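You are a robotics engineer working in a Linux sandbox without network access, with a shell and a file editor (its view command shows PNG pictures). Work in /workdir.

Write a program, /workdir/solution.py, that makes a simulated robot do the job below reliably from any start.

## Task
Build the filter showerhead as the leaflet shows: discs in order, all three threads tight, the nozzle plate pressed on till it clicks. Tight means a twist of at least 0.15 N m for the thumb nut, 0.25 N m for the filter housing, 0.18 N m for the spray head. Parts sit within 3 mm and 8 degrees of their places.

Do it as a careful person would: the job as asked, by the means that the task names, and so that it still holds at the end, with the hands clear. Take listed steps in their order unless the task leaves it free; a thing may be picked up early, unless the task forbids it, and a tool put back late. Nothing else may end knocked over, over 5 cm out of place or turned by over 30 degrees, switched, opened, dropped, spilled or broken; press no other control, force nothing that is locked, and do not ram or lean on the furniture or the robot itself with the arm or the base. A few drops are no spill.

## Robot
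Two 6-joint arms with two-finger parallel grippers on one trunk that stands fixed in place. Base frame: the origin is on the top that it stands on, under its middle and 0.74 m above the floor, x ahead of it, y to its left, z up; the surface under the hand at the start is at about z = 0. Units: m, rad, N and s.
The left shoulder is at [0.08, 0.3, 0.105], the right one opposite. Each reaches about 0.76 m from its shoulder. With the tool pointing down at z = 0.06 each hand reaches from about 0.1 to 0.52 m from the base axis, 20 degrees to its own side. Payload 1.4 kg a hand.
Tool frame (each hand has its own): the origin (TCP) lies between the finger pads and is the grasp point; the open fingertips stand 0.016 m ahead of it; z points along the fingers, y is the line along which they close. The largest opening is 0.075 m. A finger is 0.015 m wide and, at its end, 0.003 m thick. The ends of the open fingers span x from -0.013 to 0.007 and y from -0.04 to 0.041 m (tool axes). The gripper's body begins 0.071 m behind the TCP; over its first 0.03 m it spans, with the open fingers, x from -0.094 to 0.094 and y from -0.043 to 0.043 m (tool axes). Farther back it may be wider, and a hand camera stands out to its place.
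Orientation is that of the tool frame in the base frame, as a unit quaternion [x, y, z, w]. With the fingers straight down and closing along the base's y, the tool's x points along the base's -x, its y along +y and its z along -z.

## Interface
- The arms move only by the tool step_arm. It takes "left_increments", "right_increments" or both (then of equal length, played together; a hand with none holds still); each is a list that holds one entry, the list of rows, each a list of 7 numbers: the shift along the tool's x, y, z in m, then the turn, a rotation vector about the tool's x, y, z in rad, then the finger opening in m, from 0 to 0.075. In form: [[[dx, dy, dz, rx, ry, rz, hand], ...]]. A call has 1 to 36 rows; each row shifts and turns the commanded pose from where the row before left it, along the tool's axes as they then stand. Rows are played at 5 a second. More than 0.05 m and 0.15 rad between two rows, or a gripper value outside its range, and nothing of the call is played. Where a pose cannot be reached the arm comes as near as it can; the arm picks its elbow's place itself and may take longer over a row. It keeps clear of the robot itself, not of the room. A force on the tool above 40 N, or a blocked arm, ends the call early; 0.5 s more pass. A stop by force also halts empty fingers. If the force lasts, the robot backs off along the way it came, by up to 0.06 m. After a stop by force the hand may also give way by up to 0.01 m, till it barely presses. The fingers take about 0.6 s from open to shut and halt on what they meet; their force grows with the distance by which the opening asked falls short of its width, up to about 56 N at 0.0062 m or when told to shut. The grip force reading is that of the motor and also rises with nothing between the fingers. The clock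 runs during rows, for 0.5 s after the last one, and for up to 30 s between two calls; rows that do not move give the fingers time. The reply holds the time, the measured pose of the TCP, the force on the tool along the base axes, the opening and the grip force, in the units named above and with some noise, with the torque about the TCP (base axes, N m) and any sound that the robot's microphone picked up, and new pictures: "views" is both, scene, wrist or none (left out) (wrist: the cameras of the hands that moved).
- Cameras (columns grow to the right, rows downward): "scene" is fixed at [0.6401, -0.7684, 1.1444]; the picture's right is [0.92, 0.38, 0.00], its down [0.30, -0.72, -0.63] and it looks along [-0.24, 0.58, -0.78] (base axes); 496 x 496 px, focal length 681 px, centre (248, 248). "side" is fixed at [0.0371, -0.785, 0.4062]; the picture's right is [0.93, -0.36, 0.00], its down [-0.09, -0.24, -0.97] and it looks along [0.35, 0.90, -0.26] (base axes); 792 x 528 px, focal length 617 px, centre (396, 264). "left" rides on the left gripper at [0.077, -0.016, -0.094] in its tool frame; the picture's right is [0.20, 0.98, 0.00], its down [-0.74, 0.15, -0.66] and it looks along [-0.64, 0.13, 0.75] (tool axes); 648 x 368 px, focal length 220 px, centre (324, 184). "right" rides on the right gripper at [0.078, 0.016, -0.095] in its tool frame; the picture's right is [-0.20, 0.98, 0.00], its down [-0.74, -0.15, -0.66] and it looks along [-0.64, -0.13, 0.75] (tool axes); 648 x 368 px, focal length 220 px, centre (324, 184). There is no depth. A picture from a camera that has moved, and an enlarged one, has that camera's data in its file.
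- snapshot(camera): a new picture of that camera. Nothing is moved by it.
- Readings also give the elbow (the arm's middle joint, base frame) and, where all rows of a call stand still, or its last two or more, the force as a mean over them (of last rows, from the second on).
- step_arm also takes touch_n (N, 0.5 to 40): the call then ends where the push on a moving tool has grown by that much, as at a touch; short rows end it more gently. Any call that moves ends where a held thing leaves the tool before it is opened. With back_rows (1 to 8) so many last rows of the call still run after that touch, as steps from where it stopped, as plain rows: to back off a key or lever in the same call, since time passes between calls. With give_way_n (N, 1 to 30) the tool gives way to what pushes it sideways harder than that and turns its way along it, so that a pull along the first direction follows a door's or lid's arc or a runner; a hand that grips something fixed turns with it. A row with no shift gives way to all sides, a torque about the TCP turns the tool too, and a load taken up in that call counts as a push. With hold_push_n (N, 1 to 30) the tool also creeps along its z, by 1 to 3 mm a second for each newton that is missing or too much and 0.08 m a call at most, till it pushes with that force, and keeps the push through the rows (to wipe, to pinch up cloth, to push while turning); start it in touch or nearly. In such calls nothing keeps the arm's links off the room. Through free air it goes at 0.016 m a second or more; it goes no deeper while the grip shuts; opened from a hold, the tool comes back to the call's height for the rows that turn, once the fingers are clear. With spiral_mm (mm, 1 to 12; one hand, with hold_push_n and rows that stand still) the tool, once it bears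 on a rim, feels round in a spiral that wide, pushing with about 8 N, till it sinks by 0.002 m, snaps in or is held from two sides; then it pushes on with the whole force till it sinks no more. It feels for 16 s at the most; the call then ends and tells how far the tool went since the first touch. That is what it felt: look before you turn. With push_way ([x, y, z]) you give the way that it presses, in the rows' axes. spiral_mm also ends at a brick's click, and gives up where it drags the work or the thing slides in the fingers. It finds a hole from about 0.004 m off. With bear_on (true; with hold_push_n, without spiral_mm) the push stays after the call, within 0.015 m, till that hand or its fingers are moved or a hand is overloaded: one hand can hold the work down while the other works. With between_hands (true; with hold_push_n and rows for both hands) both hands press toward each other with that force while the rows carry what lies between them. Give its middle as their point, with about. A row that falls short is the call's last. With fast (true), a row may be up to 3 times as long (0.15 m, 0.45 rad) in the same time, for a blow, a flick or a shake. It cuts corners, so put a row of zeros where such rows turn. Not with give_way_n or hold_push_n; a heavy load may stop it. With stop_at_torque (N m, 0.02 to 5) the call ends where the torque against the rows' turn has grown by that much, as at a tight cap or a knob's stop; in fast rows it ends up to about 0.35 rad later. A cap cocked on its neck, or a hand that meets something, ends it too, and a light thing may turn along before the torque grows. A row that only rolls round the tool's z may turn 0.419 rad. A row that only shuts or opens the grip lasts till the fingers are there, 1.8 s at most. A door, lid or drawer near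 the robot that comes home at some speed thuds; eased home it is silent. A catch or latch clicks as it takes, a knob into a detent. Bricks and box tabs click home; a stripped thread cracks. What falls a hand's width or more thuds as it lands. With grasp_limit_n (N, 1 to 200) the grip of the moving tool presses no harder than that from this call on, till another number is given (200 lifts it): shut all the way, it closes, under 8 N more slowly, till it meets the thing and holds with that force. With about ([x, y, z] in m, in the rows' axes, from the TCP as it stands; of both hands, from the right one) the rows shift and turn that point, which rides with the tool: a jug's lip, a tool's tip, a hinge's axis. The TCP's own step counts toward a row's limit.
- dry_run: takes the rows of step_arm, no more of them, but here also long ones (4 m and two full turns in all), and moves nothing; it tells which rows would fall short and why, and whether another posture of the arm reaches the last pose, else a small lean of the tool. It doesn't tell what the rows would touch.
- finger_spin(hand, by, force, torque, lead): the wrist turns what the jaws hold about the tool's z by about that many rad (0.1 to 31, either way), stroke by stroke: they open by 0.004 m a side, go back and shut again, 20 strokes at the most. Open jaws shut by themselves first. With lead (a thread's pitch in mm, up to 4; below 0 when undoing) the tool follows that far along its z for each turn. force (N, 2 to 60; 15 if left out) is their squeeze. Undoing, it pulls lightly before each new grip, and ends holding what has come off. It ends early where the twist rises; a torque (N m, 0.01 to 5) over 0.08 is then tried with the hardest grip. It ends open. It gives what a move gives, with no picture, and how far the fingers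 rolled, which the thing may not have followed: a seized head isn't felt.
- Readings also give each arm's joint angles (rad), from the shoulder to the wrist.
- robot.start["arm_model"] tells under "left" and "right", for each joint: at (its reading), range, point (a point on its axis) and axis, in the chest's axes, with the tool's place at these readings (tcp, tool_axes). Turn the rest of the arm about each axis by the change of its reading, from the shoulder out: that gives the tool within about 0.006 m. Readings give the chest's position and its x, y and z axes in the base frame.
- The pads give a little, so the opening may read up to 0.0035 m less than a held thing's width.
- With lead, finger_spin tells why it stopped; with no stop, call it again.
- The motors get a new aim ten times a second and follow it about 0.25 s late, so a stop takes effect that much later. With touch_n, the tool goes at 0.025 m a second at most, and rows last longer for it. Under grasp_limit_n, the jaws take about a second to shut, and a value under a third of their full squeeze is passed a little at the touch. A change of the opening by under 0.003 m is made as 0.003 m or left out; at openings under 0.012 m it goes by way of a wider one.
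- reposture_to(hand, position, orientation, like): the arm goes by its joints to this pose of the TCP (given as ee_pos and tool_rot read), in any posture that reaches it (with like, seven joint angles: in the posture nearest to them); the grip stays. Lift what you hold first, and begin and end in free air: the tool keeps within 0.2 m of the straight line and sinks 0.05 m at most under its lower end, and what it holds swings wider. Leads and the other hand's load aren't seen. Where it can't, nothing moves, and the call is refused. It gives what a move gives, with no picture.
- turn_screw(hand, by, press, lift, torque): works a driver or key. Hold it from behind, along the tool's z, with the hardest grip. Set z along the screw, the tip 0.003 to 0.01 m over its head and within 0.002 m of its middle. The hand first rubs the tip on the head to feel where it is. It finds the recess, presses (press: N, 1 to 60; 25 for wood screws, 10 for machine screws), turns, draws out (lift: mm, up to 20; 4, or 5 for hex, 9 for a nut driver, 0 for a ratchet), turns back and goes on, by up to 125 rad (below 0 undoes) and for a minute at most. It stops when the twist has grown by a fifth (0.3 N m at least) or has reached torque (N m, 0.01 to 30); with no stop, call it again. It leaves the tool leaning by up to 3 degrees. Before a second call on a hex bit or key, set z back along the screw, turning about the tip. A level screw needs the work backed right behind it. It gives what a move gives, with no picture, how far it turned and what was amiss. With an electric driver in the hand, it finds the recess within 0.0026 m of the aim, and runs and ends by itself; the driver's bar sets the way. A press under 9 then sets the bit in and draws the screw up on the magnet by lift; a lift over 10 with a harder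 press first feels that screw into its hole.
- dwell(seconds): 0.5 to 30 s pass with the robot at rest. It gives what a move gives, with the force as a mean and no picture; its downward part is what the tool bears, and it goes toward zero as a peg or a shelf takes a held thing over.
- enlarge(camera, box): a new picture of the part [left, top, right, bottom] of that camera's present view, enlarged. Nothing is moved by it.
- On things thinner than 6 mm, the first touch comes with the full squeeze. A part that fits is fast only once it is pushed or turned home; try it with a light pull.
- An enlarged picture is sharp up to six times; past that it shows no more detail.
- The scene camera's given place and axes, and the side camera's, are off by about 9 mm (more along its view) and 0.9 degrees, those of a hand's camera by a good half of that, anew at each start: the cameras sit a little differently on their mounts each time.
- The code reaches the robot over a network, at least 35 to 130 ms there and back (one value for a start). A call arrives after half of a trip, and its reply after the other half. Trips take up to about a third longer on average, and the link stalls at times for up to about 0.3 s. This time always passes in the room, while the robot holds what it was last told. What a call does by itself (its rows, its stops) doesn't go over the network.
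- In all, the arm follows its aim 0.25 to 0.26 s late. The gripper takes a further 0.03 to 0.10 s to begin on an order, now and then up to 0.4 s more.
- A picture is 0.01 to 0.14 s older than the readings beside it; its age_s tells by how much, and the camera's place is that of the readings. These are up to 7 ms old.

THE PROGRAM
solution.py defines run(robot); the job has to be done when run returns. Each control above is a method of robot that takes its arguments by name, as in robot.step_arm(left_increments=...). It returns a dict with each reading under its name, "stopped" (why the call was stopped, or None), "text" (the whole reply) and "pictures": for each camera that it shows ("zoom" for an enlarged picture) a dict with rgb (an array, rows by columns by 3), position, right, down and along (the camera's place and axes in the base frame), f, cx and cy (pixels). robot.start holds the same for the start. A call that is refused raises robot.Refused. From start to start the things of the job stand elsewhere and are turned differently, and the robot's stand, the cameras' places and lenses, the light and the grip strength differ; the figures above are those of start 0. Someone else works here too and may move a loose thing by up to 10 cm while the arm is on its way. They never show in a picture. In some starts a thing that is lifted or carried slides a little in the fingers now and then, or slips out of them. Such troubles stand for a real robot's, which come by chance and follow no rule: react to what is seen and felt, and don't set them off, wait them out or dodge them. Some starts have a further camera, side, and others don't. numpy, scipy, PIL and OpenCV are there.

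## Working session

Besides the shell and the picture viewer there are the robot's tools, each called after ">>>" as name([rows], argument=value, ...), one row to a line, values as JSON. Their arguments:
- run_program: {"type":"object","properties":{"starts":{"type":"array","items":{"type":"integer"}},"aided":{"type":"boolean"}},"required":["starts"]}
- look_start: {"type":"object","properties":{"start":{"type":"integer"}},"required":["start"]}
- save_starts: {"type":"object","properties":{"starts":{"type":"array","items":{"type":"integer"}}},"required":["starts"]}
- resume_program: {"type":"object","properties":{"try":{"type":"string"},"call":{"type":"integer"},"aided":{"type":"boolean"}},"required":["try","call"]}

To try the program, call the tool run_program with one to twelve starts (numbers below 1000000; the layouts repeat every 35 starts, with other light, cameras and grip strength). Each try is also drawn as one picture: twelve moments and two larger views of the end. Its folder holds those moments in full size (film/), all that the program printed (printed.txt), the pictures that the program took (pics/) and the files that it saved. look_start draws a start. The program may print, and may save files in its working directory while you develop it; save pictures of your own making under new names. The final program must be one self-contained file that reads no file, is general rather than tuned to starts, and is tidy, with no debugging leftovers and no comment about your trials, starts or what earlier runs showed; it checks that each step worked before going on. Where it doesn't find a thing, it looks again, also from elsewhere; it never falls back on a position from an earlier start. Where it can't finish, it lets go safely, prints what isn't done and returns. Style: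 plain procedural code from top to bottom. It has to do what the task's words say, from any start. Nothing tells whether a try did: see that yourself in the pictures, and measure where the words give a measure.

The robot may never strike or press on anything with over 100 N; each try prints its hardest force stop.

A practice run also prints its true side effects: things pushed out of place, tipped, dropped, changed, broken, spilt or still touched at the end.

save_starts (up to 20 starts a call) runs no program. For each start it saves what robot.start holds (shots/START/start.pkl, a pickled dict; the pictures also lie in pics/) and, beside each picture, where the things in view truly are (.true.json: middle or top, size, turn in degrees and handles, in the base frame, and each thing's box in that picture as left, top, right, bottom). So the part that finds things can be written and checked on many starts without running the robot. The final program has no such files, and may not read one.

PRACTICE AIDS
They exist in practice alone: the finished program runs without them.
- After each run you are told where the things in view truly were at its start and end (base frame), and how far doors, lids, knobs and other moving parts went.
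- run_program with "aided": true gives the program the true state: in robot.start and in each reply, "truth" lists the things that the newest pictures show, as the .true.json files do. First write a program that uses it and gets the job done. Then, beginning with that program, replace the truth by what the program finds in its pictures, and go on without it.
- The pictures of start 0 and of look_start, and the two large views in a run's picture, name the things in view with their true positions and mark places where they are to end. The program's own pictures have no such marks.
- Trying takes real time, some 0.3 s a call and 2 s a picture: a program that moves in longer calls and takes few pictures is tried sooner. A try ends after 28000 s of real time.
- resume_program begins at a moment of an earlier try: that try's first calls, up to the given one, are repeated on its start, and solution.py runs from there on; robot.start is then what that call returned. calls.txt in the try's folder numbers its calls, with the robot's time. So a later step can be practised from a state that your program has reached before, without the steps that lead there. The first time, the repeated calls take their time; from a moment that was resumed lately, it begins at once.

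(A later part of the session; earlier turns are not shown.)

```bash
cd /workdir; cat src/k_fit.py
```

```text
# ---------------------------------------------------------------- putting a part on the tower

def watch_tower(hand, height, heading):
    """Sets a hand's camera to see the tower across a heading; tells whether it got there."""
    swing = (heading - bearing(hand, tower_at(0))) % np.pi - np.pi / 2
    return look_at(hand, tower_at(height), 0.7, 0.25, swing, 0, [post(tower_at(0), 0.085, 0.4)])


def tower_view(hand, thing):
    """A close-up of a part at the tower, with the camera placed by the tower itself; None if that is not made out."""
    view, tower = close_up(hand, thing["p"] - 0.005 * UP, 0.045), dict(things["stand"], play=(0.003, 0.0005, 0.01))
    if refine([tower], [view], (6, 3, 1.5, 0.7))[0] < 0.2:
        return None
    if thing["name"] in RINGS:
        view = filtered(view, RINGS[thing["name"]][0])
    back, height = rot(np.cross(tower["axis"], UP)), thing["p"][2]
    state["askew", hand] = tower["p"] + height * tower["axis"] - tower_at(height)
    return dict(view, p=tower_at(0) + back @ (view["p"] - tower["p"]), R=back @ view["R"], tower=things["stand"])


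def seen_on_tower(guesses, hands, reach, least=0.25):
    """A part at the tower as the hands' cameras show it; None if they show it near none of the guesses."""
    weights, places = [], []
    for hand in hands:
        view = tower_view(hand, guesses[0])
        part, sure = best_fit([dict(guess, play=(reach / 2000, reach / 2000, 0.1)) for guess in guesses], [view], reach) if view else (None, 0)
        if view: trace("tower", view, [things["stand"], part], f"{hand} {sure:.2f} {np.round((part['p'] - tower_at(0)) * 1000, 1)} {np.round(np.degrees(part['axis'])[:2], 1)} {np.round(state['askew', hand] * 1000, 1)}", [things["stand"], guesses[0]])  # dev
        if sure > least:
            side = unit(np.cross(UP, part["p"] - view["p"]))
            weights.append(sure ** 2 * (np.outer(side, side) + 0.03 * np.eye(3)))
            places.append(weights[-1] @ np.array([part["p"], part["axis"]]).T)
            guesses, reach = [part] + guesses, min(reach, 5)
    if not weights:
        return None
    p, axis = np.linalg.solve(sum(weights), sum(places)).T
    return dict(guesses[0], p=p, axis=unit(axis))


def swivelled(hand, angle):
    """The held part as it would be had it turned between the fingertips."""
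    thing, (p, axes) = in_hand(hand), pose(hand)
    tips, turned = p + axes @ CORNER, rot(angle * axes[:, 1])
    return dict(thing, p=tips + turned @ (thing["p"] - tips), axis=turned @ thing["axis"])


def axis_for(part):
    """The axis with which a part is put on: upright, but a ring may keep a slight lean."""
    return part["axis"] if part["name"] in RINGS and norm(part["axis"][:2]) < 0.25 else UP


def align(hand, hands, goal):
    """Measures how the part sits in the fingers and brings it upright to the goal over the tower."""
    for reach in (10, 4, 4, 4):
        if not holding(hand, held["name"]):
            raise Trouble(f"the {held['name']} is no longer in the fingers")
        part = seen_on_tower([swivelled(hand, angle) for angle in (0, 0.2, -0.2, 0.4, -0.4)], hands, reach)
        if part is None:
            raise Trouble(f"the {held['name']} is not seen in the fingers")
        say("  off", np.round((part["p"] - goal) * 1000, 1), np.round(np.degrees(part["axis"][:2]), 1))  # dev
        keep_in_hand(hand, part)
        axis = axis_for(part)
        settle(hand, *carry_pose(hand, goal, axis=axis), 0.0007, 4)
        if norm((part["p"] - goal)[:2]) < 0.002 and norm(part["axis"] - axis) < 0.05:
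            return


def lower(hand, name):
    """Lets the held part down to where it lands, feeling to and fro while it is held up; tells whether it got there."""
    entry, lands, axis = PARTS[name]["entry"], PARTS[name]["lands"], axis_for(in_hand(hand))
    p, axes = carry_pose(hand, tower_at(max(entry - 0.006, lands - 0.002)), axis=axis)
    for offset in [np.zeros(3), *hoop(1.3, 0, 6)[[0, 3, 1, 4, 2, 5]]]:
        sink(hand, p + offset, axes, 0.015)
        say("  sunk", np.round((in_hand(hand)["p"] - tower_at(0)) * 1000, 1), status(hand))  # dev
        if in_hand(hand)["p"][2] < max(entry - 0.003, lands + 0.001):
            if lands < entry - 0.007:
                sink(hand, *carry_pose(hand, tower_at(lands - 0.002) + offset / 2), 0.008)
                say("  landed", np.round((in_hand(hand)["p"] - tower_at(0)) * 1000, 1), status(hand))  # dev
            return in_hand(hand)["p"][2] < lands + 0.003 + 0.3 * max(entry - lands, 0)
    return False


def rise(hand, height):
    p, axes = pose(hand)
    glide(hand, p + height * UP, axes, 0.008)


def put_on(name):
    """Fetches a part and lets it go on the tower; the hand that holds the seal by its wall leans away from the rod."""
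    hand, tilt = fetch(name)
    heading, over = best_at_tower(hand, name, tilt)[1], max(PARTS[name]["entry"] + 0.008, PARTS[name]["lands"] + 0.002)
    p, axes = carry_pose(hand, tower_at(0), tool_axes(heading, tilt), turn(2, heading) @ turn(0, -0.1 * (name == "seal")) @ UP)
    travel(hand, joints_for(hand, p + clear_height(name) * UP, axes))
    hands = [hand, OTHER[hand]] if watch_tower(OTHER[hand], over, heading) else [hand]
    glide(hand, p + (over + 0.002) * UP, axes, 0.006)
    settle(hand, p + over * UP, axes, 0.001, 3)
    for _ in range(3):
        align(hand, hands, tower_at(over))
        if lower(hand, name):
            break
        rise(hand, over - in_hand(hand)["p"][2])
    else:
        raise Trouble(f"the {name} does not go on")
    let_go(hand)
    note(dict(things[name], p=tower_at(PARTS[name]["lands"]), axis=UP))
    rise(hand, clear_height(name) - PARTS[name]["lands"])
    return hands


# ---------------------------------------------------------------- driving a part home

def tips_height(hand):
    p, axes = pose(hand)
    return (p + axes @ CORNER)[2]


def tips_over(name, tilt, gap, wish=None):
    """Brings the handiest pair of fingertips over the tower, along a wished heading; gives the hand, heading and pose for height 0."""
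    axes = tool_axes(HEADINGS, tilt)
    p = tower_at(0) - axes @ CORNER
    costs = {hand: heading_costs(hand, name, p, axes, gap) + (0 if wish is None else 4 * np.sin(HEADINGS - wish) ** 2) for hand in SIDE}
    hand = min(SIDE, key=lambda hand: costs[hand].min())
    k = costs[hand].argmin()
    if np.isinf(costs[hand][k]):
        raise Trouble(f"neither hand can press on the {name}")
    travel(OTHER[hand], REST)
    fingers(hand, gap)
    travel(hand, joints_for(hand, p[k] + (clear_height(name) + 0.01) * UP, axes[k]))
    return hand, HEADINGS[k], p[k], axes[k]


def bear_down(hand, goal, force):
    """Pushes down toward a posture ever harder, up to a force or a snap, and eases off; tells whether a snap was heard."""
    heard, push = False, 0
    while push < force and not heard:
        if not follow(hand, [goal] * 3, 1, push + np.array([1, 2, 3])):
            return "heard:" in state["reply"]["text"]
        heard, push = "heard:" in state["reply"]["text"], push + 3
        state["zs"] = state.get("zs", [])[:push // 3 - 1] + [round(float(tips_height(hand)) * 1000, 1)]  # dev
    say("  pushed", push, state["zs"], status(hand))  # dev
    follow(hand, [joints(hand)] * (push // 3 + 1), 1, np.arange(push, -1, -3))
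    return heard


def ring_by_colour(view, name):
    """The pose of a ring's middle at the tower that covers most of its colour in a view, and the share of it that shows that colour."""
    inner, (outer, height), seat, top = KINDS[name][1][0, 0], size_of(name), PARTS[name]["seat"], tower_at(PARTS[name]["entry"])
    far, fine = norm(top - view["p"]), np.sqrt(outer) / 140
    cell = int(view["f"] * fine / far) + 1
    grid = pixel_grid(view, cell)
    like, seen = cv2.blur(painted(view, RINGS[name][0]), (cell, cell))[grid[..., 1], grid[..., 0]].reshape(-1, 2).T / 200
    ways, depth, eye = rays(view, grid).reshape(-1, 3), np.full(like.shape, far), view["p"] - tower_at(0)
    for step in outer / 2 ** np.arange(6):
        depth += step * (1 - 2 * hidden(things["stand"]["shape"], eye + depth[:, None] * ways, eye))
    body = np.vstack([hoop(1000 * r, 500 * z, int(7 * outer / fine)) for r in np.linspace(inner + fine / 2, outer - fine / 2, 4)
                      for z in np.linspace(fine - height, height - fine, int(height / fine) + 1)])

    def covered(poses):
        points = poses[:, None, :3] + body @ np.swapaxes(tipped(poses), 1, 2)
        cells = np.clip(project(view, points) // cell, 0, np.array(grid.shape[1::-1]) - 1).astype(int) @ [1, grid.shape[1]]
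        cover = np.zeros((len(poses), len(like) + 1))
        np.put_along_axis(cover, np.where(norm(points - view["p"]) < depth[cells], cells, -1), 1, 1)
        buried = (points[..., 2] < top[2]) & (norm((points - top)[..., :2]) < np.where(points[..., 2] < seat, outer, inner - 0.001))
        return cover[:, :-1], buried.mean(1)

    def score(poses):
        parts = map(covered, np.array_split(poses, len(poses) // 100))
        return np.concatenate([cover @ (like - 0.35 * seen) * fine ** 2 / (4 * outer * height) - buried for cover, buried in parts])

    starts = [[*(tower_at(z + height / 2) + 0.7 * outer * norm(lean) * lean), *np.cross(UP, lean)]
              for tilt in range(0, 1000, 130) for lean in hoop(tilt, 0, 1 + tilt // 30) for z in np.linspace(seat, top[2], 6)]
    best = improve(score, np.array(starts), [0.07 * outer, 0.07 * outer, 0.0015, 0.1, 0.1, 0], 300)[0]
    cover = covered(best[None])[0][0]
    return best, cover @ like / (cover @ seen + 5)


def ring_on_tower(hand, name):
    """A ring as a hand's camera shows it on the tower, and how far its highest side is over its seat; None if it is not there."""
    view = tower_view(hand, dict(things[name], p=tower_at(PARTS[name]["entry"])))
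    middle, sure = ring_by_colour(view, name) if view else (None, 0)
    if view and sure < 0.55: trace("ring", view, [things["stand"]], f"{sure:.2f}")  # dev
    if sure < 0.55:
        return None
    axis, (outer, height) = tipped(middle)[:, 2], size_of(name)
    ring = dict(things[name], p=middle[:3] - axis * height / 2, axis=axis, play=(0.001, 0.001, 0.03))
    refine([ring], [view], (1.5, 1, 0.7))
    trace("ring", view, [things["stand"], ring], f"{hand[0]} {np.degrees(heading_of(hand)):.0f} {sure:.2f} high {(ring['p'][2] + outer * norm(ring['axis'][:2]) - PARTS[name]['seat']) * 1000:.1f} {np.round((ring['p'] - tower_at(0))[:2] * 1000, 1)} {np.round(np.degrees(ring['axis'])[:2])}")  # dev
    return dict(ring, high=ring["p"][2] + outer * norm(ring["axis"][:2]) - PARTS[name]["seat"])


def hover(hand, name, p, axes):
    """Holds the fingertips over a ring on the tower, and gives the ring as it is seen from there."""
    settle(hand, p + (PARTS[name]["entry"] + 0.008 + size_of(name)[0] / 2) * UP, axes, 0.0007, 3)
    return ring_on_tower(hand, name)


def high_edge(ring, axes):
    """The way along the closing line to a ring's high side, and how far out that way and how high its inner top edge lies there."""
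    out = axes[:, 1] * (1 if ring["axis"] @ axes[:, 1] < 0 else -1)
    edge = ring["p"] + size_of(ring["name"])[1] * ring["axis"] + ring["shape"][0, 0] * unit(out - (out @ ring["axis"]) * ring["axis"])
    return out, (edge - tower_at(0)) @ out, edge[2]


def hook(hand, ring, p, axes):
    """Reaches into a ring that hangs on the tower's top with one fingertip, and draws its high side out over the edge."""
    name, (out, far, high) = ring["name"], high_edge(ring, axes)
    level, half = PARTS[name]["entry"] + 0.001, RINGS[name][1] / 2
    start = max(far - 0.004 - (high - level) / 2, 0.0065 if name == "seal" else -0.01)
    settle(hand, p + (start - half) * out + (high + 0.004) * UP, axes, 0.0007, 3)
    sink(hand, p + (start - half) * out + level * UP, axes, 0.02)
    for far in steps(start, ring["shape"][0, 0] - 0.003, 0.002):
        send(hand, rows_to(hand, aim[hand][0] + np.clip(far - half - (pose(hand)[0] - p) @ out, 0, 0.002) * out, aim[hand][1]))
    say("  hooked", round(start * 1000, 1), round(((pose(hand)[0] - p) @ out + half) * 1000, 1), round(tips_height(hand) * 1000, 1), status(hand))  # dev
    glide(hand, pose(hand)[0] - 0.003 * out, axes)


def push_home(hand, ring, p, axes, force, shift):
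    """Pushes a ring down with a fingertip on each side; where its high side leans in over the tower's top, they shift to meet it."""
    name, (out, far, high) = ring["name"], high_edge(ring, axes)
    entry, top = PARTS[name]["entry"], PARTS[name]["seat"] + size_of(name)[1]
    p = p - (shift + np.clip(1.5 * (ring["shape"][0, 0] - far), 0, 0.09 * size_of(name)[0]) * (high > entry)) * out
    settle(hand, p + (max(high, entry) + 0.003) * UP, axes, 0.0004, 3)
    sink(hand, p + (top - 0.001) * UP, axes, 0.03)
    say("  combed", round(tips_height(hand) * 1000, 1), "far", round(far * 1000, 1), "top", round(high * 1000, 1), "shift", shift, np.round((pose(hand)[0] - p) @ np.c_[turn(2, heading_of(hand))[:, 0], out] * 1000, 1))  # dev
    bear_down(hand, joints_for(hand, p + top * UP, axes), force)


def comb(name):
    """Works a ring down, each time at its highest side; tells whether it is then seen in its seat."""
    (_, gap, force), depth = RINGS[name], PARTS[name]["entry"] - PARTS[name]["seat"]
    wish, idle, unseen, home = None, 0, 0, False
    for count in range(14):
        hand, heading, p, axes = tips_over(name, np.radians(50), gap, wish)
        ring = hover(hand, name, p, axes)
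        if ring and (count or norm(ring["axis"][:2]) < 1.1 * abs(ring["axis"] @ axes[:, 1]) + 0.03):
            middle, ahead, before = p + (state["askew", hand] @ axes[:, 1]) * axes[:, 1], turn(2, heading)[:, 0], ring["high"]
            if before > depth + 0.0015 + 0.003 * (idle % 2):
                hook(hand, ring, middle, axes)
            else:
                middle = middle - (0.001 + np.clip(0.06 * ring["axis"] @ ahead, -0.003, 0.003)) * ahead
                push_home(hand, ring, middle, axes, force + 3 * (idle > 1), (0, 0.001, -0.001)[idle % 3])
            ring = hover(hand, name, p, axes)
            idle = (idle + 1) * (ring is not None and ring["high"] > before - 0.001)
        rise(hand, clear_height(name) - tips_height(hand))
        unseen, wish = (unseen + 1) * (ring is None), heading + 1.2
        if ring and norm(ring["axis"][:2]) > 0.03:
            wish = np.arctan2(ring["axis"][1], ring["axis"][0]) + np.pi / 2
        home = ring is not None and ring["high"] < min(0.001 + 0.0005 * count, 0.003)
        if home or unseen > 2:
            break
    return home


def press(name):
    """Presses on the middle of the plate with the shut fingertips; tells whether it clicked."""
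    hand, _, p, axes = tips_over(name, np.radians(40), 0.0)
    top = PARTS[name]["lands"] + size_of(name)[1]
    sink(hand, p + (top - 0.002) * UP, axes)
    clicked = bear_down(hand, joints(hand), 36)
    rise(hand, 0.03)
    return clicked


def twist(hand):
    """The clockwise twist that a hand puts on the tower."""
    return reading(hand, "moment")[2] + np.cross(pose(hand)[0] - tower_at(0), reading(hand, "ft_force"))[2]


def heading_of(hand):
    return np.arctan2(*pose(hand)[1][1::-1, 2])


def widest_stroke(name):
    """The hand and tilt that turn a part farthest at one go, the heading at which to come down, and the stroke's first and last."""
    strokes = []
    for hand in SIDE:
        for rank, tilt in enumerate(PARTS[name]["tilts"]):
            cost, heading = best_at_tower(hand, name, tilt)
            turns = np.radians(np.arange(-120, 121, 5))
            p, axes = hold_pose(name, tower_at(PARTS[name]["seat"]), UP, heading + turns, tilt)
            free = np.isfinite(awkwardness(hand, p[:, None], axes[:, None], around_tower(name), gap_for(name)))
            ends = np.r_[turns[~free | (slack(joints_for(hand, p, axes)) < 0.08)], turns[[0, -1]]]
            first, last = ends[ends >= 0].min() - 0.09, ends[ends <= 0].max() + 0.09
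            strokes.append((cost + 0.1 * rank + last - first, hand, tilt, heading, heading + first, heading + last))
    if np.isinf(min(strokes)[0]):
        raise Trouble(f"neither hand can turn the {name}")
    return min(strokes)[1:]


def swing_round(hand, name, height, tilt, headings, **options):
    """Turns a hand about the tower through these headings; tells whether nothing stopped it."""
    return follow(hand, joints_for(hand, *hold_pose(name, tower_at(height), UP, np.array(headings), tilt)), **options)


def tighten(hand, name, height, tilt, last, tight):
    """Turns a snug part on by small steps, at most to the last heading; tells whether it took this twist."""
    twists = [0, 0]
    for heading in steps(heading_of(hand), last, 0.015)[:30]:
        swing_round(hand, name, height, tilt, [heading], rest=2)
        twists.append(twist(hand))
        if np.mean(twists[-3:]) >= tight or (len(twists) > 13 and max(twists[-4:]) < 0.6 * tight):
            break
    say("  twists", np.round(twists[2:], 2))  # dev
    return np.mean(twists[-3:]) >= tight


def screw(name):
    """Runs a part down its thread stroke by stroke, pushing for the first turn, and tightens it; tells whether the twist was reached."""
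    hand, tilt, middle, first, last = widest_stroke(name)
    say("  screw", hand, np.degrees([tilt, middle, first, last]).round())  # dev
    (asked, snug, gap, force), lands, heading, stops = THREADS[name], PARTS[name]["lands"], middle, 0
    height = np.clip(things[name]["p"][2], PARTS[name]["seat"], lands)
    travel(OTHER[hand], REST)
    fingers(hand, gap)
    travel(hand, joints_for(hand, *hold_pose(name, tower_at(clear_height(name)), UP, heading, tilt)))
    glide(hand, *hold_pose(name, tower_at(height + 0.002), UP, heading, tilt), 0.008)
    for _ in range(int(60 / (first - last))):
        start, push = middle if stops % 2 else first, 1.5 * (height > lands - 1.2 * PITCH)
        swing_round(hand, name, height + 0.001, tilt, steps(heading, start, 0.13))
        settle(hand, *hold_pose(name, tower_at(height), UP, start, tilt), 0.001, 3)
        gripped = grip(hand, name, force)
        free = not gripped or swing_round(hand, name, height, tilt, steps(start, last, 0.08), push=push, stop_at_torque=snug)
        done = not free and tighten(hand, name, height, tilt, last, asked * max(1.6 - 0.1 * stops, 1.3))
        heading, stops = heading_of(hand), 0 if free else stops + 1
        say("  stroke", np.degrees(heading).round(), round(twist(hand), 2), round(height * 1000, 1), round((tips_height(hand) - PARTS[name]["tips"]) * 1000, 1), width(hand))  # dev
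        height = max(PARTS[name]["seat"], height - PITCH * (start - heading) / (2 * np.pi))
        follow(hand, [joints(hand)] * 2)
        fingers(hand, gap if gripped else WIDE)
        if done or not gripped:
            break
    swing_round(hand, name, height + 0.002, tilt, steps(heading, middle, 0.13))
    rise(hand, clear_height(name) - height)
    return done
```

```bash
cd /workdir; cp -r src src_ctx13; cat sub.py; cat tr.py | head -50; grep -n "washer" -A60 runs/077_start44/log.txt | sed -n '/^[0-9]*.washer /,$p' | cut -c1-190 | head -70
```

```text
def sub(f,a,b,n=1):
    p='/workdir/src/'+f; s=open(p).read(); assert s.count(a)>=1,(f,a); open(p,'w').write(s.replace(a,b))
def between(f,a,b,new):
    p='/workdir/src/'+f; s=open(p).read(); i=s.index(a); j=s.index(b,i+1) if b else len(s); open(p,'w').write(s[:i]+new+s[j:])
from off import *
fake(0)
ims=[]
kw=dict(a.split('=') for a in sys.argv[1:] if '=' in a); cols=int(kw.get('cols',4)); scale=float(kw.get('scale',0.6)); plain=kw.get('plain')
for spec in [a for a in sys.argv[1:] if '=' not in a]:
    run,st,sel=spec.split(':')
    for f in sorted(glob.glob(f'runs/{run}_start{st}/views/*.pkl')):
        b=os.path.basename(f)[:-4]; n=int(b[:4])
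        if not any((x.isalpha() and b.endswith('_'+x)) or (not x.isalpha() and int(x.split('-')[0])<=n<=int(x.split('-')[-1])) for x in sel.split(',')): continue
        v=fix(pickle.load(open(f,'rb'))); errors.update(v.get('errors',{})); im=v['rgb'].copy()
        if not plain:
            for o,c in zip(v.get('objs',[]),[(255,0,0),(0,255,0),(255,255,0)]):
                if o['shape'] is not None: draw(v,o['p']+contour(v,o)[0][::2],c,im)
        im=flip(im); cv2.putText(im,f'{st}:{b} '+v.get('text','')[:36],(4,20),0,0.6,(255,255,0),2); ims.append(im)
montage(ims,min(cols,len(ims)),'/workdir/m.png',scale); print(len(ims))
207:washer None inf shift (np.float64(0.032640039715707475), 'right')
208-  take [30. 66.] [ 347. -177.   17.] [0.01 0.03 1.  ]
209:  look 970 washer 0.78 [ 2.5 -0.  -0.4] [-0.   -0.01  1.  ]
210:  look 972 washer 0.81 [1.1 0.4 0.3] [-0.   -0.01  1.  ]
211-  at [-0.1  0.5 -0.1]
212-  grip n980 F [-0.7 -1.   2.2] w 0.015 g 5.8
213:washer left 0.01 shift (inf,)
214-  take [ 42. -48.] [200.  80.   0.] [0. 0. 1.]
215:  look 998 washer 0.80 [-0.3 -2.4 -0.2] [-0.01  0.01  1.  ]
216:  look 1001 washer 0.79 [ 0.1 -0.5  0.4] [-0. -0.  1.]
217-  at [ 0.4 -0.3 -0. ]
218-  grip n1008 F [0.5 0.1 0.8] w 0.0128 g 3.1
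219-  tower 1013 left 0.38 [ -1.1  -2.4 211.7] [11.6 -8.4] [-1.1  3.6  0.1]
220-  tower 1014 right 0.31 [  1.   -0.8 213.3] [1.8 0.8] [-2.4 -1.9 -0.1]
221-  off [-0.7 -2.6 -0.7] [ 0.4 -1.6]
222-  tower 1018 left 0.35 [ -1.2  -0.6 210.7] [10.8 -8. ] [-1.5  2.8 -0. ]
223-  tower 1019 right 0.31 [ -0.1  -0.3 212.7] [ 2.7 -0.5] [-2.5 -2.1 -0.1]
224-  off [-0.7 -0.9 -1.5] [ 1.6 -2.3]
225-  sunk [  0.5   0.4 205.7] n1022 F [ 0.2 -1.2  1.3] w 0.0128 g 3.7
226-  ring 1030 l -36 0.76 high 11.8 [ 4.1 -0.9] [35.  1.]
227-  ring 1038 l -90 0.73 high 12.4 [ 2.8 -0.2] [37.  0.]
228-  hooked -6.7 2.3 206.5 n1050 F [0.6 0.2 0.9] w 0.0147 g 0.0
229-  ring 1053 l -90 0.74 high 9.8 [-0.1  0.5] [28. -1.]
230-  ring 1058 l -90 0.70 high 9.6 [-0.   0.3] [28. -0.]
231-  combed 200.0 far 3.8 top 208.6 shift 0 [ 0.4 -0.4]
232-  pushed 3 [199.5] n1072 F [ 0.9 -0.2  2.7] w 0.0147 g 0.0
233-  ring 1077 l -90 0.76 high 11.8 [2.3 0.6] [35.  4.]
234-  ring 1084 l -84 0.72 high 11.9 [2.4 0.1] [35.  5.]
235-  combed 199.3 far 0.1 top 210.0 shift 0.001 [-0.3  0.4]
236-  pushed 3 [197.2] n1099 F [-0.9 -0.1  0.9] w 0.0149 g 0.4
237-  ring 1104 l -84 0.64 high 12.9 [5.5 0.8] [47.  8.]
238-  ring 1111 l -78 0.81 high 12.6 [6. 1.] [46. 11.]
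239-  TEXT 1113 heard: thud
240-  hooked -10.0 4.4 206.7 n1125 F [ 1.1 -1.   1.1] w 0.0147 g 0.2
241-  ring 1128 0.17
242-  ring 1134 0.00
243-  ring 1141 0.03
244:  TRUE washer [533 -66  10] tilt 90 yaw 173.0 size [0.021, 0.02, 0.005]
245-  ring 1146 0.02
246-  ring 1149 0.01
247-  sighted 0.35 [327. -91.]
248-  sighted 0.31 [539. -68.]
249-  sighted 0.26 [364. -94.]
250-  found 0.24 [ 326. -100.   13.] [-0.23  0.43  0.87]
251-  found 0.28 [547. -55.   5.] [ 0.02 -0.01  1.  ]
252-  found 0.24 [374. -97.  10.] [0.02 0.03 1.  ]
253-  sighted 0.35 [  -0. -377.]
254-  sighted 0.49 [543. -61.]
255-  sighted 0.29 [ 328. -110.]
256-  sighted 0.28 [-69.   4.]
257-  found 0.27 [542. -63.  10.] [-0.3  -0.94  0.15]
258-  found 0.24 [ 325. -109.   27.] [-0.09 -0.99  0.04]
259-== checkpoint stopped call 1248 t 2076.2 cpu 159 MB 512 wall 84812
```

```bash
cd /workdir; ls runs/077_start44/views | awk -F_ '$1>=1000' | tr '\n' ' '; cat x3.py e61.py
```

```text
1001_look.pkl 1013_tower.pkl 1014_tower.pkl 1018_tower.pkl 1019_tower.pkl 1030_ring.pkl 1038_ring.pkl 1053_ring.pkl 1058_ring.pkl 1077_ring.pkl 1084_ring.pkl 1104_ring.pkl 1111_ring.pkl 1128_ring.pkl 1134_ring.pkl 1141_ring.pkl 1146_ring.pkl 1149_ring.pkl 1160_00_again.pkl 1160_01_again.pkl 1165_00_again.pkl 1165_01_again.pkl 1170_00_again.pkl 1170_01_again.pkl 1243_00_again.pkl 1243_01_again.pkl 1248_00_again.pkl 1248_01_again.pkl # dev: emulated slips
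_send=send
def send(hand,rows,**o):
    k=state.get('drop_in')
    if k is None or not len(load[hand]): return _send(hand,rows,**o)
    if k>=len(rows): state['drop_in']=k-len(rows); return _send(hand,rows,**o)
    state['drop_in']=None; w=min(WIDE,round(span_of(held['name'])[0]+0.004,4)); opening[hand]=w
    _send(hand,rows[:k]+[r[:6]+[w] for r in rows[k:k+3]]+still(hand,2),grasp_limit_n=200) if k==0 else (_send(hand,rows[:k]+[r[:6]+[w] for r in rows[k:k+3]]+still(hand,2)))
    for h in SIDE: rebase(h)
    say('NOTE dropped at',np.round(in_hand(hand)['p']*1000)); held['gone']=True
    raise Trouble('test drop')
def assemble():
    rs=np.random.RandomState(int(abs(things['housing']['p'][0])*1e6))
    for name in PARTS:
        if name not in built:
            state['drop_in']=int(rs.choice([4,5,6])) if name in DROPS else None
            fit(name); add_to_tower(name); done_with(name)
DROPS=['spray head']
```

```bash
cd /workdir; python3 tr.py 077:44:1018-1130 plain=1 cols=4 scale=0.6
```

```text
11
```

View /workdir/m.png

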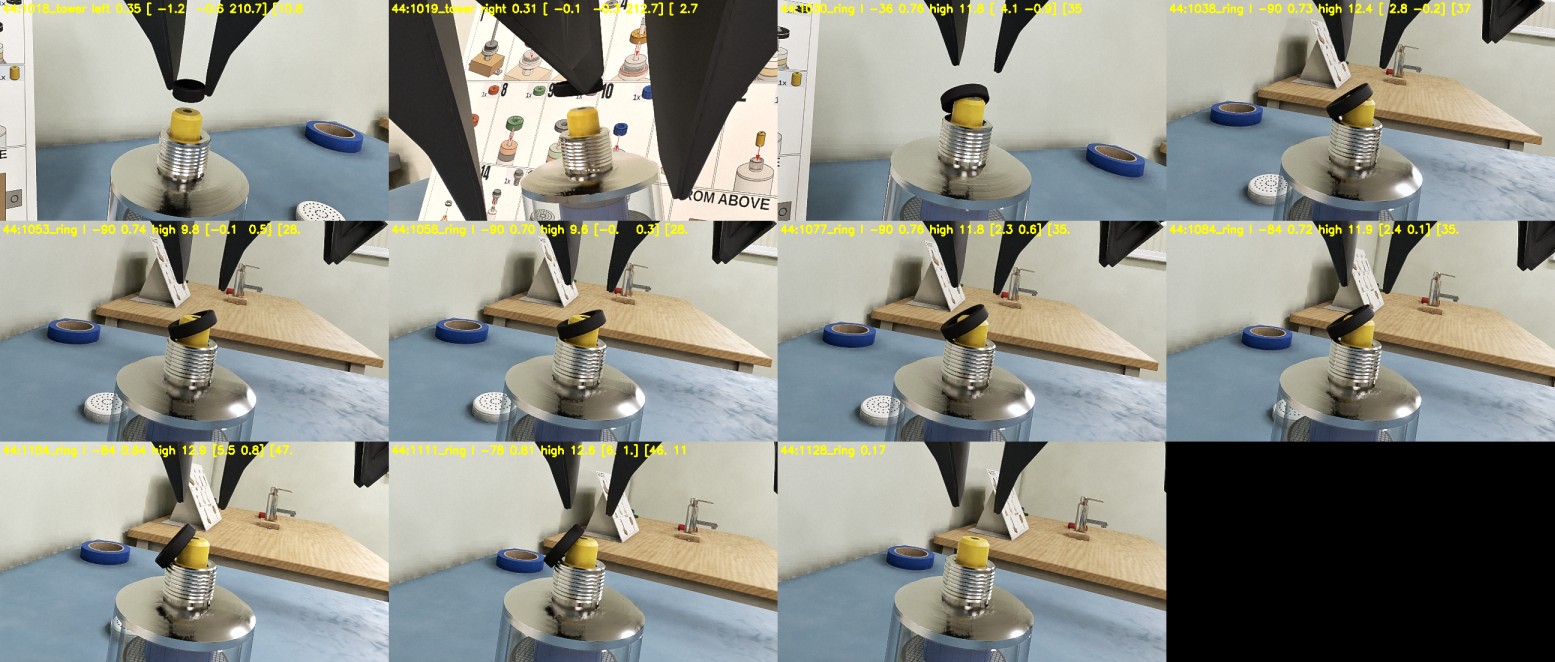

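```bash
cd /workdir; for d in runs/07[2-7]_start*; do if grep -q "^washer" $d/log.txt 2>/dev/null; then echo "## $d"; sed -n '/^washer/,/checkpoint washer/p' $d/log.txt | grep -E "ring|hooked|combed|pushed|sunk|thud|TRUE" | cut -c1-90 | head -40; fi; done | grep -v "ring 11[2-4]" | head -130
```

```text
## runs/072_start43
  sunk [  0.1  -0.3 206.4] n1261 F [-0.3  0.8  1. ] w 0.0129 g 3.7
  ring 0 nudge right [ 54. -44.] 11.4 [-26. -27.]
  ring 1 nudge right [ 90. -42.] 11.0 [-23. -25.]
  ring 1 push right [ 90. -38.] 10.3 [-19. -24.]
  combed 202.0 [-2.7  0.   0. ]
  pushed 3 [200.1] n1318 F [-1.3 -1.5  1.3] w 0.016 g 0.0
  ring 1 check right [ 90. 159.] -0.2 [ 0. -0.]
## runs/072_start55
  sunk [  0.4   0.4 206.1] n2066 F [ 1.3 -0.9  1.4] w 0.0136 g 3.1
  ring 0 nudge left [-48. 209.] 10.8 [-15.  27.]
  ring 1 nudge left [  0. -81.] 5.1 [-15.  -2.]
  ring 1 push left [  0. 140.] 12.3 [26. 31.]
  combed 206.2 [0.  2.7 0. ]
  pushed 3 [196.1] n2101 F [0.  1.4 1.1] w 0.016 g 1.3
  ring 2 nudge left [-96. 223.] 4.1 [-11.  12.]
  ring 2 push left [-96. 175.] 6.7 [ 3. 27.]
  TEXT 2125 heard: thud
  TEXT 2126 heard: thud
  TEXT 2127 heard: thud, thud
  combed 198.2 [-0.1  0.  -0. ]
  pushed 3 [196.2] n2129 F [ 1.3 -1.   3.1] w 0.016 g 0.0
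  ring 2 check left [-96. 180.] 1.5 [-0. 20.]
## runs/077_start44
  sunk [  0.5   0.4 205.7] n1022 F [ 0.2 -1.2  1.3] w 0.0128 g 3.7
  ring 1030 l -36 0.76 high 11.8 [ 4.1 -0.9] [35.  1.]
  ring 1038 l -90 0.73 high 12.4 [ 2.8 -0.2] [37.  0.]
  hooked -6.7 2.3 206.5 n1050 F [0.6 0.2 0.9] w 0.0147 g 0.0
  ring 1053 l -90 0.74 high 9.8 [-0.1  0.5] [28. -1.]
  ring 1058 l -90 0.70 high 9.6 [-0.   0.3] [28. -0.]
  combed 200.0 far 3.8 top 208.6 shift 0 [ 0.4 -0.4]
  pushed 3 [199.5] n1072 F [ 0.9 -0.2  2.7] w 0.0147 g 0.0
  ring 1077 l -90 0.76 high 11.8 [2.3 0.6] [35.  4.]
  ring 1084 l -84 0.72 high 11.9 [2.4 0.1] [35.  5.]
  combed 199.3 far 0.1 top 210.0 shift 0.001 [-0.3  0.4]
  pushed 3 [197.2] n1099 F [-0.9 -0.1  0.9] w 0.0149 g 0.4
  ring 1104 l -84 0.64 high 12.9 [5.5 0.8] [47.  8.]
  ring 1111 l -78 0.81 high 12.6 [6. 1.] [46. 11.]
  TEXT 1113 heard: thud
  hooked -10.0 4.4 206.7 n1125 F [ 1.1 -1.   1.1] w 0.0147 g 0.2
  TRUE washer [533 -66  10] tilt 90 yaw 173.0 size [0.021, 0.02, 0.005]
## runs/077_start45
  sunk [  0.4   1.  209. ] n955 F [0.2 0.9 3.1] w 0.0138 g 2.9
  sunk [ -0.6  -0.7 209.4] n964 F [0.6 0.8 2.3] w 0.0138 g 2.2
  sunk [  1.3   2.5 207.1] n974 F [1.3 0.4 2.9] w 0.0139 g 2.3
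  ring 983 r 60 0.82 high 11.9 [-1.1  1.1] [-25.  23.]
  hooked -4.7 3.5 206.4 n997 F [-0.1  0.   0. ] w 0.0155 g 0.0
  ring 1003 r 60 0.82 high -0.4 [0.6 0.6] [0. 1.]
## runs/077_start46
  sunk [  0.2  -0.  204.6] n1004 F [ 0.7 -0.6  0.2] w 0.013 g 3.7
  ring 1013 l -36 0.63 high 13.0 [-0.3  0.4] [-29. -25.]
  hooked -4.0 2.1 206.4 n1026 F [-0.3 -0.9  0.6] w 0.0151 g 0.1
  ring 1031 l -36 0.64 high 7.9 [0.3 0.7] [-17. -15.]
  ring 1036 l -48 0.68 high 7.7 [0.5 0.7] [-17. -15.]
  combed 201.5 far 5.4 top 207.1 shift 0 [ 0.2 -0.2]
  pushed 3 [200.7] n1051 F [-0.9  1.   3.2] w 0.0151 g 0.1
  ring 1057 l -48 0.61 high -0.1 [ 0.7 -0.1] [ 0. -1.]
## runs/077_start47
  sunk [  0.7   0.1 209.3] n1032 F [ 0.8 -0.6  1.5] w 0.014 g 2.7
  sunk [  1.1  -2.8 209.2] n1041 F [ 2.  -0.1  3.2] w 0.014 g 3.3
  sunk [  1.3   1.  209.2] n1050 F [ 1.  -0.1  1.8] w 0.014 g 3.1
  sunk [  2.6  -1.6 206.2] n1055 F [ 1.2 -0.8  1.4] w 0.014 g 3.3
  ring 1064 l -36 0.82 high 10.5 [-0.   0.1] [ -6. -31.]
  hooked -1.6 2.7 206.2 n1073 F [-0.7  1.1 -0.3] w 0.0148 g 0.1
  ring 1077 l -36 0.84 high 8.9 [-0.7  0.1] [ -5. -27.]
  ring 1082 l -12 0.78 high 8.6 [ 0.2 -0.2] [ -4. -25.]
  combed 205.0 far 4.0 top 207.8 shift 0 [-0.1 -0.7]
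  pushed 3 [203.8] n1097 F [-1.4  0.2  3.6] w 0.0152 g 1.2
  ring 1103 l -12 0.74 high 0.3 [0.5 0.4] [ 2. -1.]
```

```bash
cd /workdir; for d in runs/07[3-7]_start*; do echo "## $d"; sed -n '1,/checkpoint seal/p' $d/log.txt | grep -E "  ring|hooked|combed|thud" | cut -c1-80 | head -24; done | head -120
```

```text
## runs/073_start45
  ring 66 r 60 0.91 high 23.6 [-5.7  7.9] [-17.  26.]
  hooked 6.5 15.5 75.3 n85 F [-2.  -0.3  2.5] w 0.0502 g 0.1
  ring 89 r 60 0.93 high 16.6 [-2.3  1. ] [-13.  10.]
  ring 96 r 53 0.95 high 16.7 [-2.2  1.2] [-14.   9.]
  hooked 13.4 17.9 75.5 n115 F [ 0.2 -0.3  2.3] w 0.0502 g 0.1
  ring 119 r 54 0.94 high 12.9 [-0.7  0. ] [-9.  9.]
  ring 126 r 48 0.93 high 13.0 [-0.9 -0.1] [-9.  9.]
  combed 73.4 2.6 [3.8 0.1]
  ring 171 r 48 0.94 high 12.9 [-0.9 -0.1] [-9.  9.]
  ring 179 r 48 0.94 high 12.9 [-0.9 -0.1] [-9.  9.]
  combed 74.4 2.5 [ 0.1 -0.3]
  ring 227 r 48 0.93 high 13.0 [-0.9 -0.1] [-9.  9.]
  ring 233 r 48 0.95 high 12.9 [-0.8  0. ] [-9.  9.]
  combed 74.1 2.5 [-0.4  0.2]
  ring 277 r 48 0.94 high 12.8 [-0.8 -0. ] [-9.  9.]
  ring 283 r 48 0.94 high 13.0 [-0.9 -0.1] [-9.  9.]
  hooked 17.7 19.8 75.3 n294 F [-1.9  0.1  2.4] w 0.0502 g 0.0
  ring 298 r 48 0.94 high 13.0 [-1.  -0.1] [-9.  9.]
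  ring 305 r 48 0.94 high 12.9 [-0.8 -0. ] [-9.  9.]
  combed 78.2 2.5 [2.8 0.9]
  ring 352 r 48 0.94 high 6.3 [-1.2 -0.5] [4. 5.]
  ring 358 r 126 0.95 high 6.7 [-0.9 -1. ] [4. 5.]
  combed 68.1 0 [ 0.  -0.3]
  ring 396 r 126 0.94 high 3.6 [-0.7 -1.6] [-0.  3.]
## runs/074_start55
  ring 65 l -49 0.91 high 10.6 [-0.7  0. ] [2. 1.]
  combed 74.7 0 [0.8 0.7]
  ring 95 l -49 0.95 high 10.8 [-0.7  0.2] [ -5. -10.]
  ring 101 l -24 0.94 high 10.9 [-0.5  0.1] [ -5. -10.]
  combed 68.4 0.0 [ 1.9 -0.6]
  ring 142 l -24 0.95 high 11.6 [-0.4 -0.2] [ -4. -11.]
  ring 149 l -18 0.94 high 11.5 [-0.5 -0.1] [ -3. -11.]
  combed 65.4 0.0 [ 2.3 -0.8]
  ring 197 l -18 0.93 high 11.6 [-0.3 -0.2] [ -3. -11.]
  ring 203 l -18 0.93 high 11.6 [-0.5 -0.1] [ -3. -11.]
  combed 65.4 0.0 [ 1.3 -0.2]
  ring 248 l -18 0.93 high 12.1 [-0.9 -0.1] [ -3. -11.]
  ring 254 l -18 0.94 high 11.7 [-0.4 -0.2] [ -3. -11.]
  combed 65.4 0.0 [ 2.1 -0.6]
  ring 308 l -18 0.94 high 11.9 [-0.8 -0.1] [ -3. -12.]
  ring 314 l -11 0.95 high 11.9 [-0.6 -0.1] [ -3. -12.]
  combed 66.5 0.0 [0.6 0.4]
  ring 357 l -12 0.94 high 12.0 [-0.5 -0.2] [ -3. -12.]
  ring 363 l -18 0.93 high 12.0 [-0.7 -0.2] [ -3. -12.]
  combed 77.5 0.0 [ 2.  -1.5]
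  ring 400 l -18 0.95 high 2.3 [-1.3 -0.1] [ 0. -2.]
## runs/075_start17
  ring 318 r 35 0.87 high 8.9 [ 0.4 -0.1] [-22.  16.]
  combed 201.5 far 4.4 top 207.7 shift 0 [ 0.2 -0.1]
  ring 339 r 36 0.90 high -0.3 [-0.7  0.1] [0. 1.]
## runs/076_start68
  ring 64 l -24 0.93 high 25.5 [6.2 9.7] [21. 30.]
  hooked 6.5 21.1 75.1 n84 F [ 0.6 -0.2 -0.1] w 0.0521 g 0.0
  ring 87 l -24 0.95 high 0.8 [-1.2  0.2] [-0. -0.]
## runs/077_start44
  ring 99 l -36 0.95 high 0.2 [-0.6  0.2] [ 0. -0.]
  combed 65.0 far 25.2 top 65.1 shift 0 [ 0.3 -0.6]
  ring 127 l -36 0.95 high 1.0 [-0.8  0.5] [-1.  0.]
  ring 134 l 30 0.96 high 0.3 [-0.7 -0.6] [0. 0.]
  combed 65.3 far 25.2 top 65.2 shift 0.001 [0.7 0.3]
  ring 160 l 31 0.96 high 0.1 [-0.4 -0.3] [-0.  0.]
## runs/077_start45
  ring 93 l -48 0.90 high 14.2 [-0.2  0.3] [9. 3.]
  combed 77.1 far 23.9 top 77.9 shift 0 [ 0.3 -0.6]
  ring 116 l -48 0.94 high 11.3 [0.4 0.4] [ 7. -8.]
  ring 122 l 18 0.93 high 11.5 [-0.1 -0.1] [ 7. -8.]
  combed 66.9 far 23.6 top 75.2 shift 0 [ 0.3 -0.7]
  ring 157 l 18 0.94 high 6.3 [-0.7 -0.3] [6. 1.]
  ring 165 l -79 0.93 high 6.2 [0.2 0.6] [6. 2.]
  combed 71.6 far 24.0 top 70.7 shift 0 [ 0.6 -0.1]
  ring 186 l -78 0.95 high 0.8 [-0.1  1.5] [-1.  1.]
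## runs/077_start46
  ring 93 l -36 0.96 high 0.2 [-0.7  0.4] [ 0. -0.]
  combed 65.6 far 25.1 top 65.2 shift 0 [ 1.8 -0. ]
  ring 118 l -36 0.95 high 0.3 [-0.8  0.4] [0. 0.]
## runs/077_start47
  ring 131 r 30 0.95 high 7.6 [-0.1 -0.4] [-4.  4.]
  combed 72.9 far 24.7 top 72.1 shift 0 [-0.2 -0.3]
  ring 152 r 31 0.96 high 0.1 [-0.4 -0.6] [-0. -0.]
## runs/077_start48
## runs/077_start59
  ring 94 l -60 0.94 high 12.4 [-0.6  0.9] [11. -1.]
  combed 64.7 far 23.9 top 75.6 shift 0 [ 1.1 -0.7]
  ring 119 l -60 0.96 high 0.1 [-1.   0.7] [0. 0.]
```

```bash
cd /workdir; cat t_g.py; tail -32 runs/077_start46/log.txt | cut -c1-150
```

```text
# offline test of suspects() on wide views after each drop
from off import *
import off as off_
import json,re,time
from PIL import Image
def say(*a): pass
def rebuild(run,n):
    f=glob.glob(f'runs/{run}/pics/{n:03d}_*.json')[0]; d=json.load(open(f)); R=camera_axes(d); best=None
    for h in SIDE:
        if 'zoom' not in f and h not in f: continue
        off,m=state['mount'][h]; ax=R@m.T; q=inverse(h,np.array(d['position'])-ax@off,ax)
        sc=-abs(true_pose(h,q)[1][2,1])-10*norm(forward(h,q)[0]+ax@off-d['position'])
        if best is None or sc>best[0]: best=sc,h,q
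    _,h,q=best
    return placed(dict(hand=h,q=q,gap=0.06,other=(REST,WIDE),rgb=np.array(Image.open(f[:-4]+'png').convert('RGB')),f=d['f'],c=np.array([d['cx'],d['cy']])-0.5))
for run in sys.argv[1:]:
    L=open(f'runs/{run}/log.txt').read().split('\n'); calls=[l.split() for l in open(f'runs/{run}/calls.txt')]
    truths=sorted(int(os.path.basename(f).split('_')[0]) for f in glob.glob(f'runs/{run}/pics/*_scene.json'))
    ck=None; lastn=0
    for i,l in enumerate(L):
        if l.startswith('== checkpoint'): m=re.match(r'== checkpoint (.*) call (\d+)',l); ck=m[1].replace(' ','_'); lastn=int(m[2])
        m=re.search(r' n(\d+) F|STOP (\d+)',l)
        if m: lastn=int(m[1] or m[2])
        if l.startswith('  TRUE') and ('test drop' in L[i-1]+L[i-2] or 'slipped' in L[i-1]) and not (L[i+1].startswith('  TRUE')):
            m=re.match(r'  TRUE (.*) \[(.*?)\] tilt (\d+)',l); name=m[1]; T=np.array(m[2].split(),float)/1000
            if T[2]>0.06: continue
            things.clear(); restore(None,f'{run}/ck_{ck}.pkl')
            n0=min(t for t in truths if t>lastn); n1=min([t for t in truths if t>n0]+[9999])
            P=sorted((int(os.path.basename(f).split('_')[0]),f) for f in glob.glob(f'runs/{run}/pics/*.json'))
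            ns=[n for n,f in P if 'zoom' in f and n>n0][:2]; sw=[n for n,f in P if 'zoom' not in f and n0<n<n1][:16]
            out=[]
            for V,ar in (([rebuild(run,n) for n in ns],None),([rebuild(run,n) for n in sw],(TABLE,0.62))):
                if not V: continue
                if ar is None: ar=(on_level(V[0],project(V[0],V[0]['p']+V[0]['R']@[0,-0.25,1]),0),0.22)
                t=time.process_time(); log=[]; off_.say=lambda *a: log.append(a[1])
                S=suspects(name,V,*ar); out.append(' '.join(f"{'*' if norm(s-T[:2])<0.035 else ''}{k:.2f}" for s,k in zip(S,log))+f' ({time.process_time()-t:.0f}s d={norm((ar[0]-T)[:2])*1000:.0f})')
            print(run[-7:],name,m[2].split(),m[3],'|',' | '.join(out),flush=True)
  off [ 0.7  0.1 -0.5] [-8.7  5.9]
  sunk [  0.2  -0.  204.6] n1004 F [ 0.7 -0.6  0.2] w 0.013 g 3.7
  ring 1013 l -36 0.63 high 13.0 [-0.3  0.4] [-29. -25.]
  hooked -4.0 2.1 206.4 n1026 F [-0.3 -0.9  0.6] w 0.0151 g 0.1
  ring 1031 l -36 0.64 high 7.9 [0.3 0.7] [-17. -15.]
  ring 1036 l -48 0.68 high 7.7 [0.5 0.7] [-17. -15.]
  combed 201.5 far 5.4 top 207.1 shift 0 [ 0.2 -0.2]
  pushed 3 [200.7] n1051 F [-0.9  1.   3.2] w 0.0151 g 0.1
  ring 1057 l -48 0.61 high -0.1 [ 0.7 -0.1] [ 0. -1.]
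== checkpoint washer call 1058 t 1631.6 cpu 119 MB 501 wall 84516
spray head left 0.26 shift (inf,)
  take [ 60. -96.] [529.   0.   0.] [0. 0. 1.]
  look 1061 spray head 0.75 [-0.3 -1.2 -0.7] [0. 0. 1.]
  look 1063 spray head 0.74 [ 0.1 -0.1 -0.2] [0. 0. 1.]
  at [-0.3  0.3  0. ]
  grip n1075 F [ 1.1 -0.8  0.5] w 0.0569 g 55.8
NOTE dropped at [518.   6.  71.]
TROUBLE test drop
  TRUE spray head [514   7  31] tilt 0 yaw 173.0 size [0.058, 0.058, 0.062]
  sighted 0.65 [ 341. -109.]
  sighted 0.58 [344. -70.]
  sighted 0.57 [392. -15.]
  found 0.16 [ 337. -105.   40.] [0.89 0.32 0.33]
  found 0.13 [345. -97.  31.] [-0.9   0.32  0.3 ]
  found 0.21 [404.   1.  31.] [-0.01  0.02 -1.  ]
  sighted 0.74 [ -24. -323.]
  sighted 0.69 [ -52. -304.]
  sighted 0.5 [29. 44.]
  found 0.18 [18.  9. 31.] [0. 0. 1.]
  sighted 0.82 [ -52. -332.]
  sighted 0.52 [ -99. -233.]
== checkpoint stopped call 1174 t 1859.5 cpu 140 MB 501 wall 84658
```

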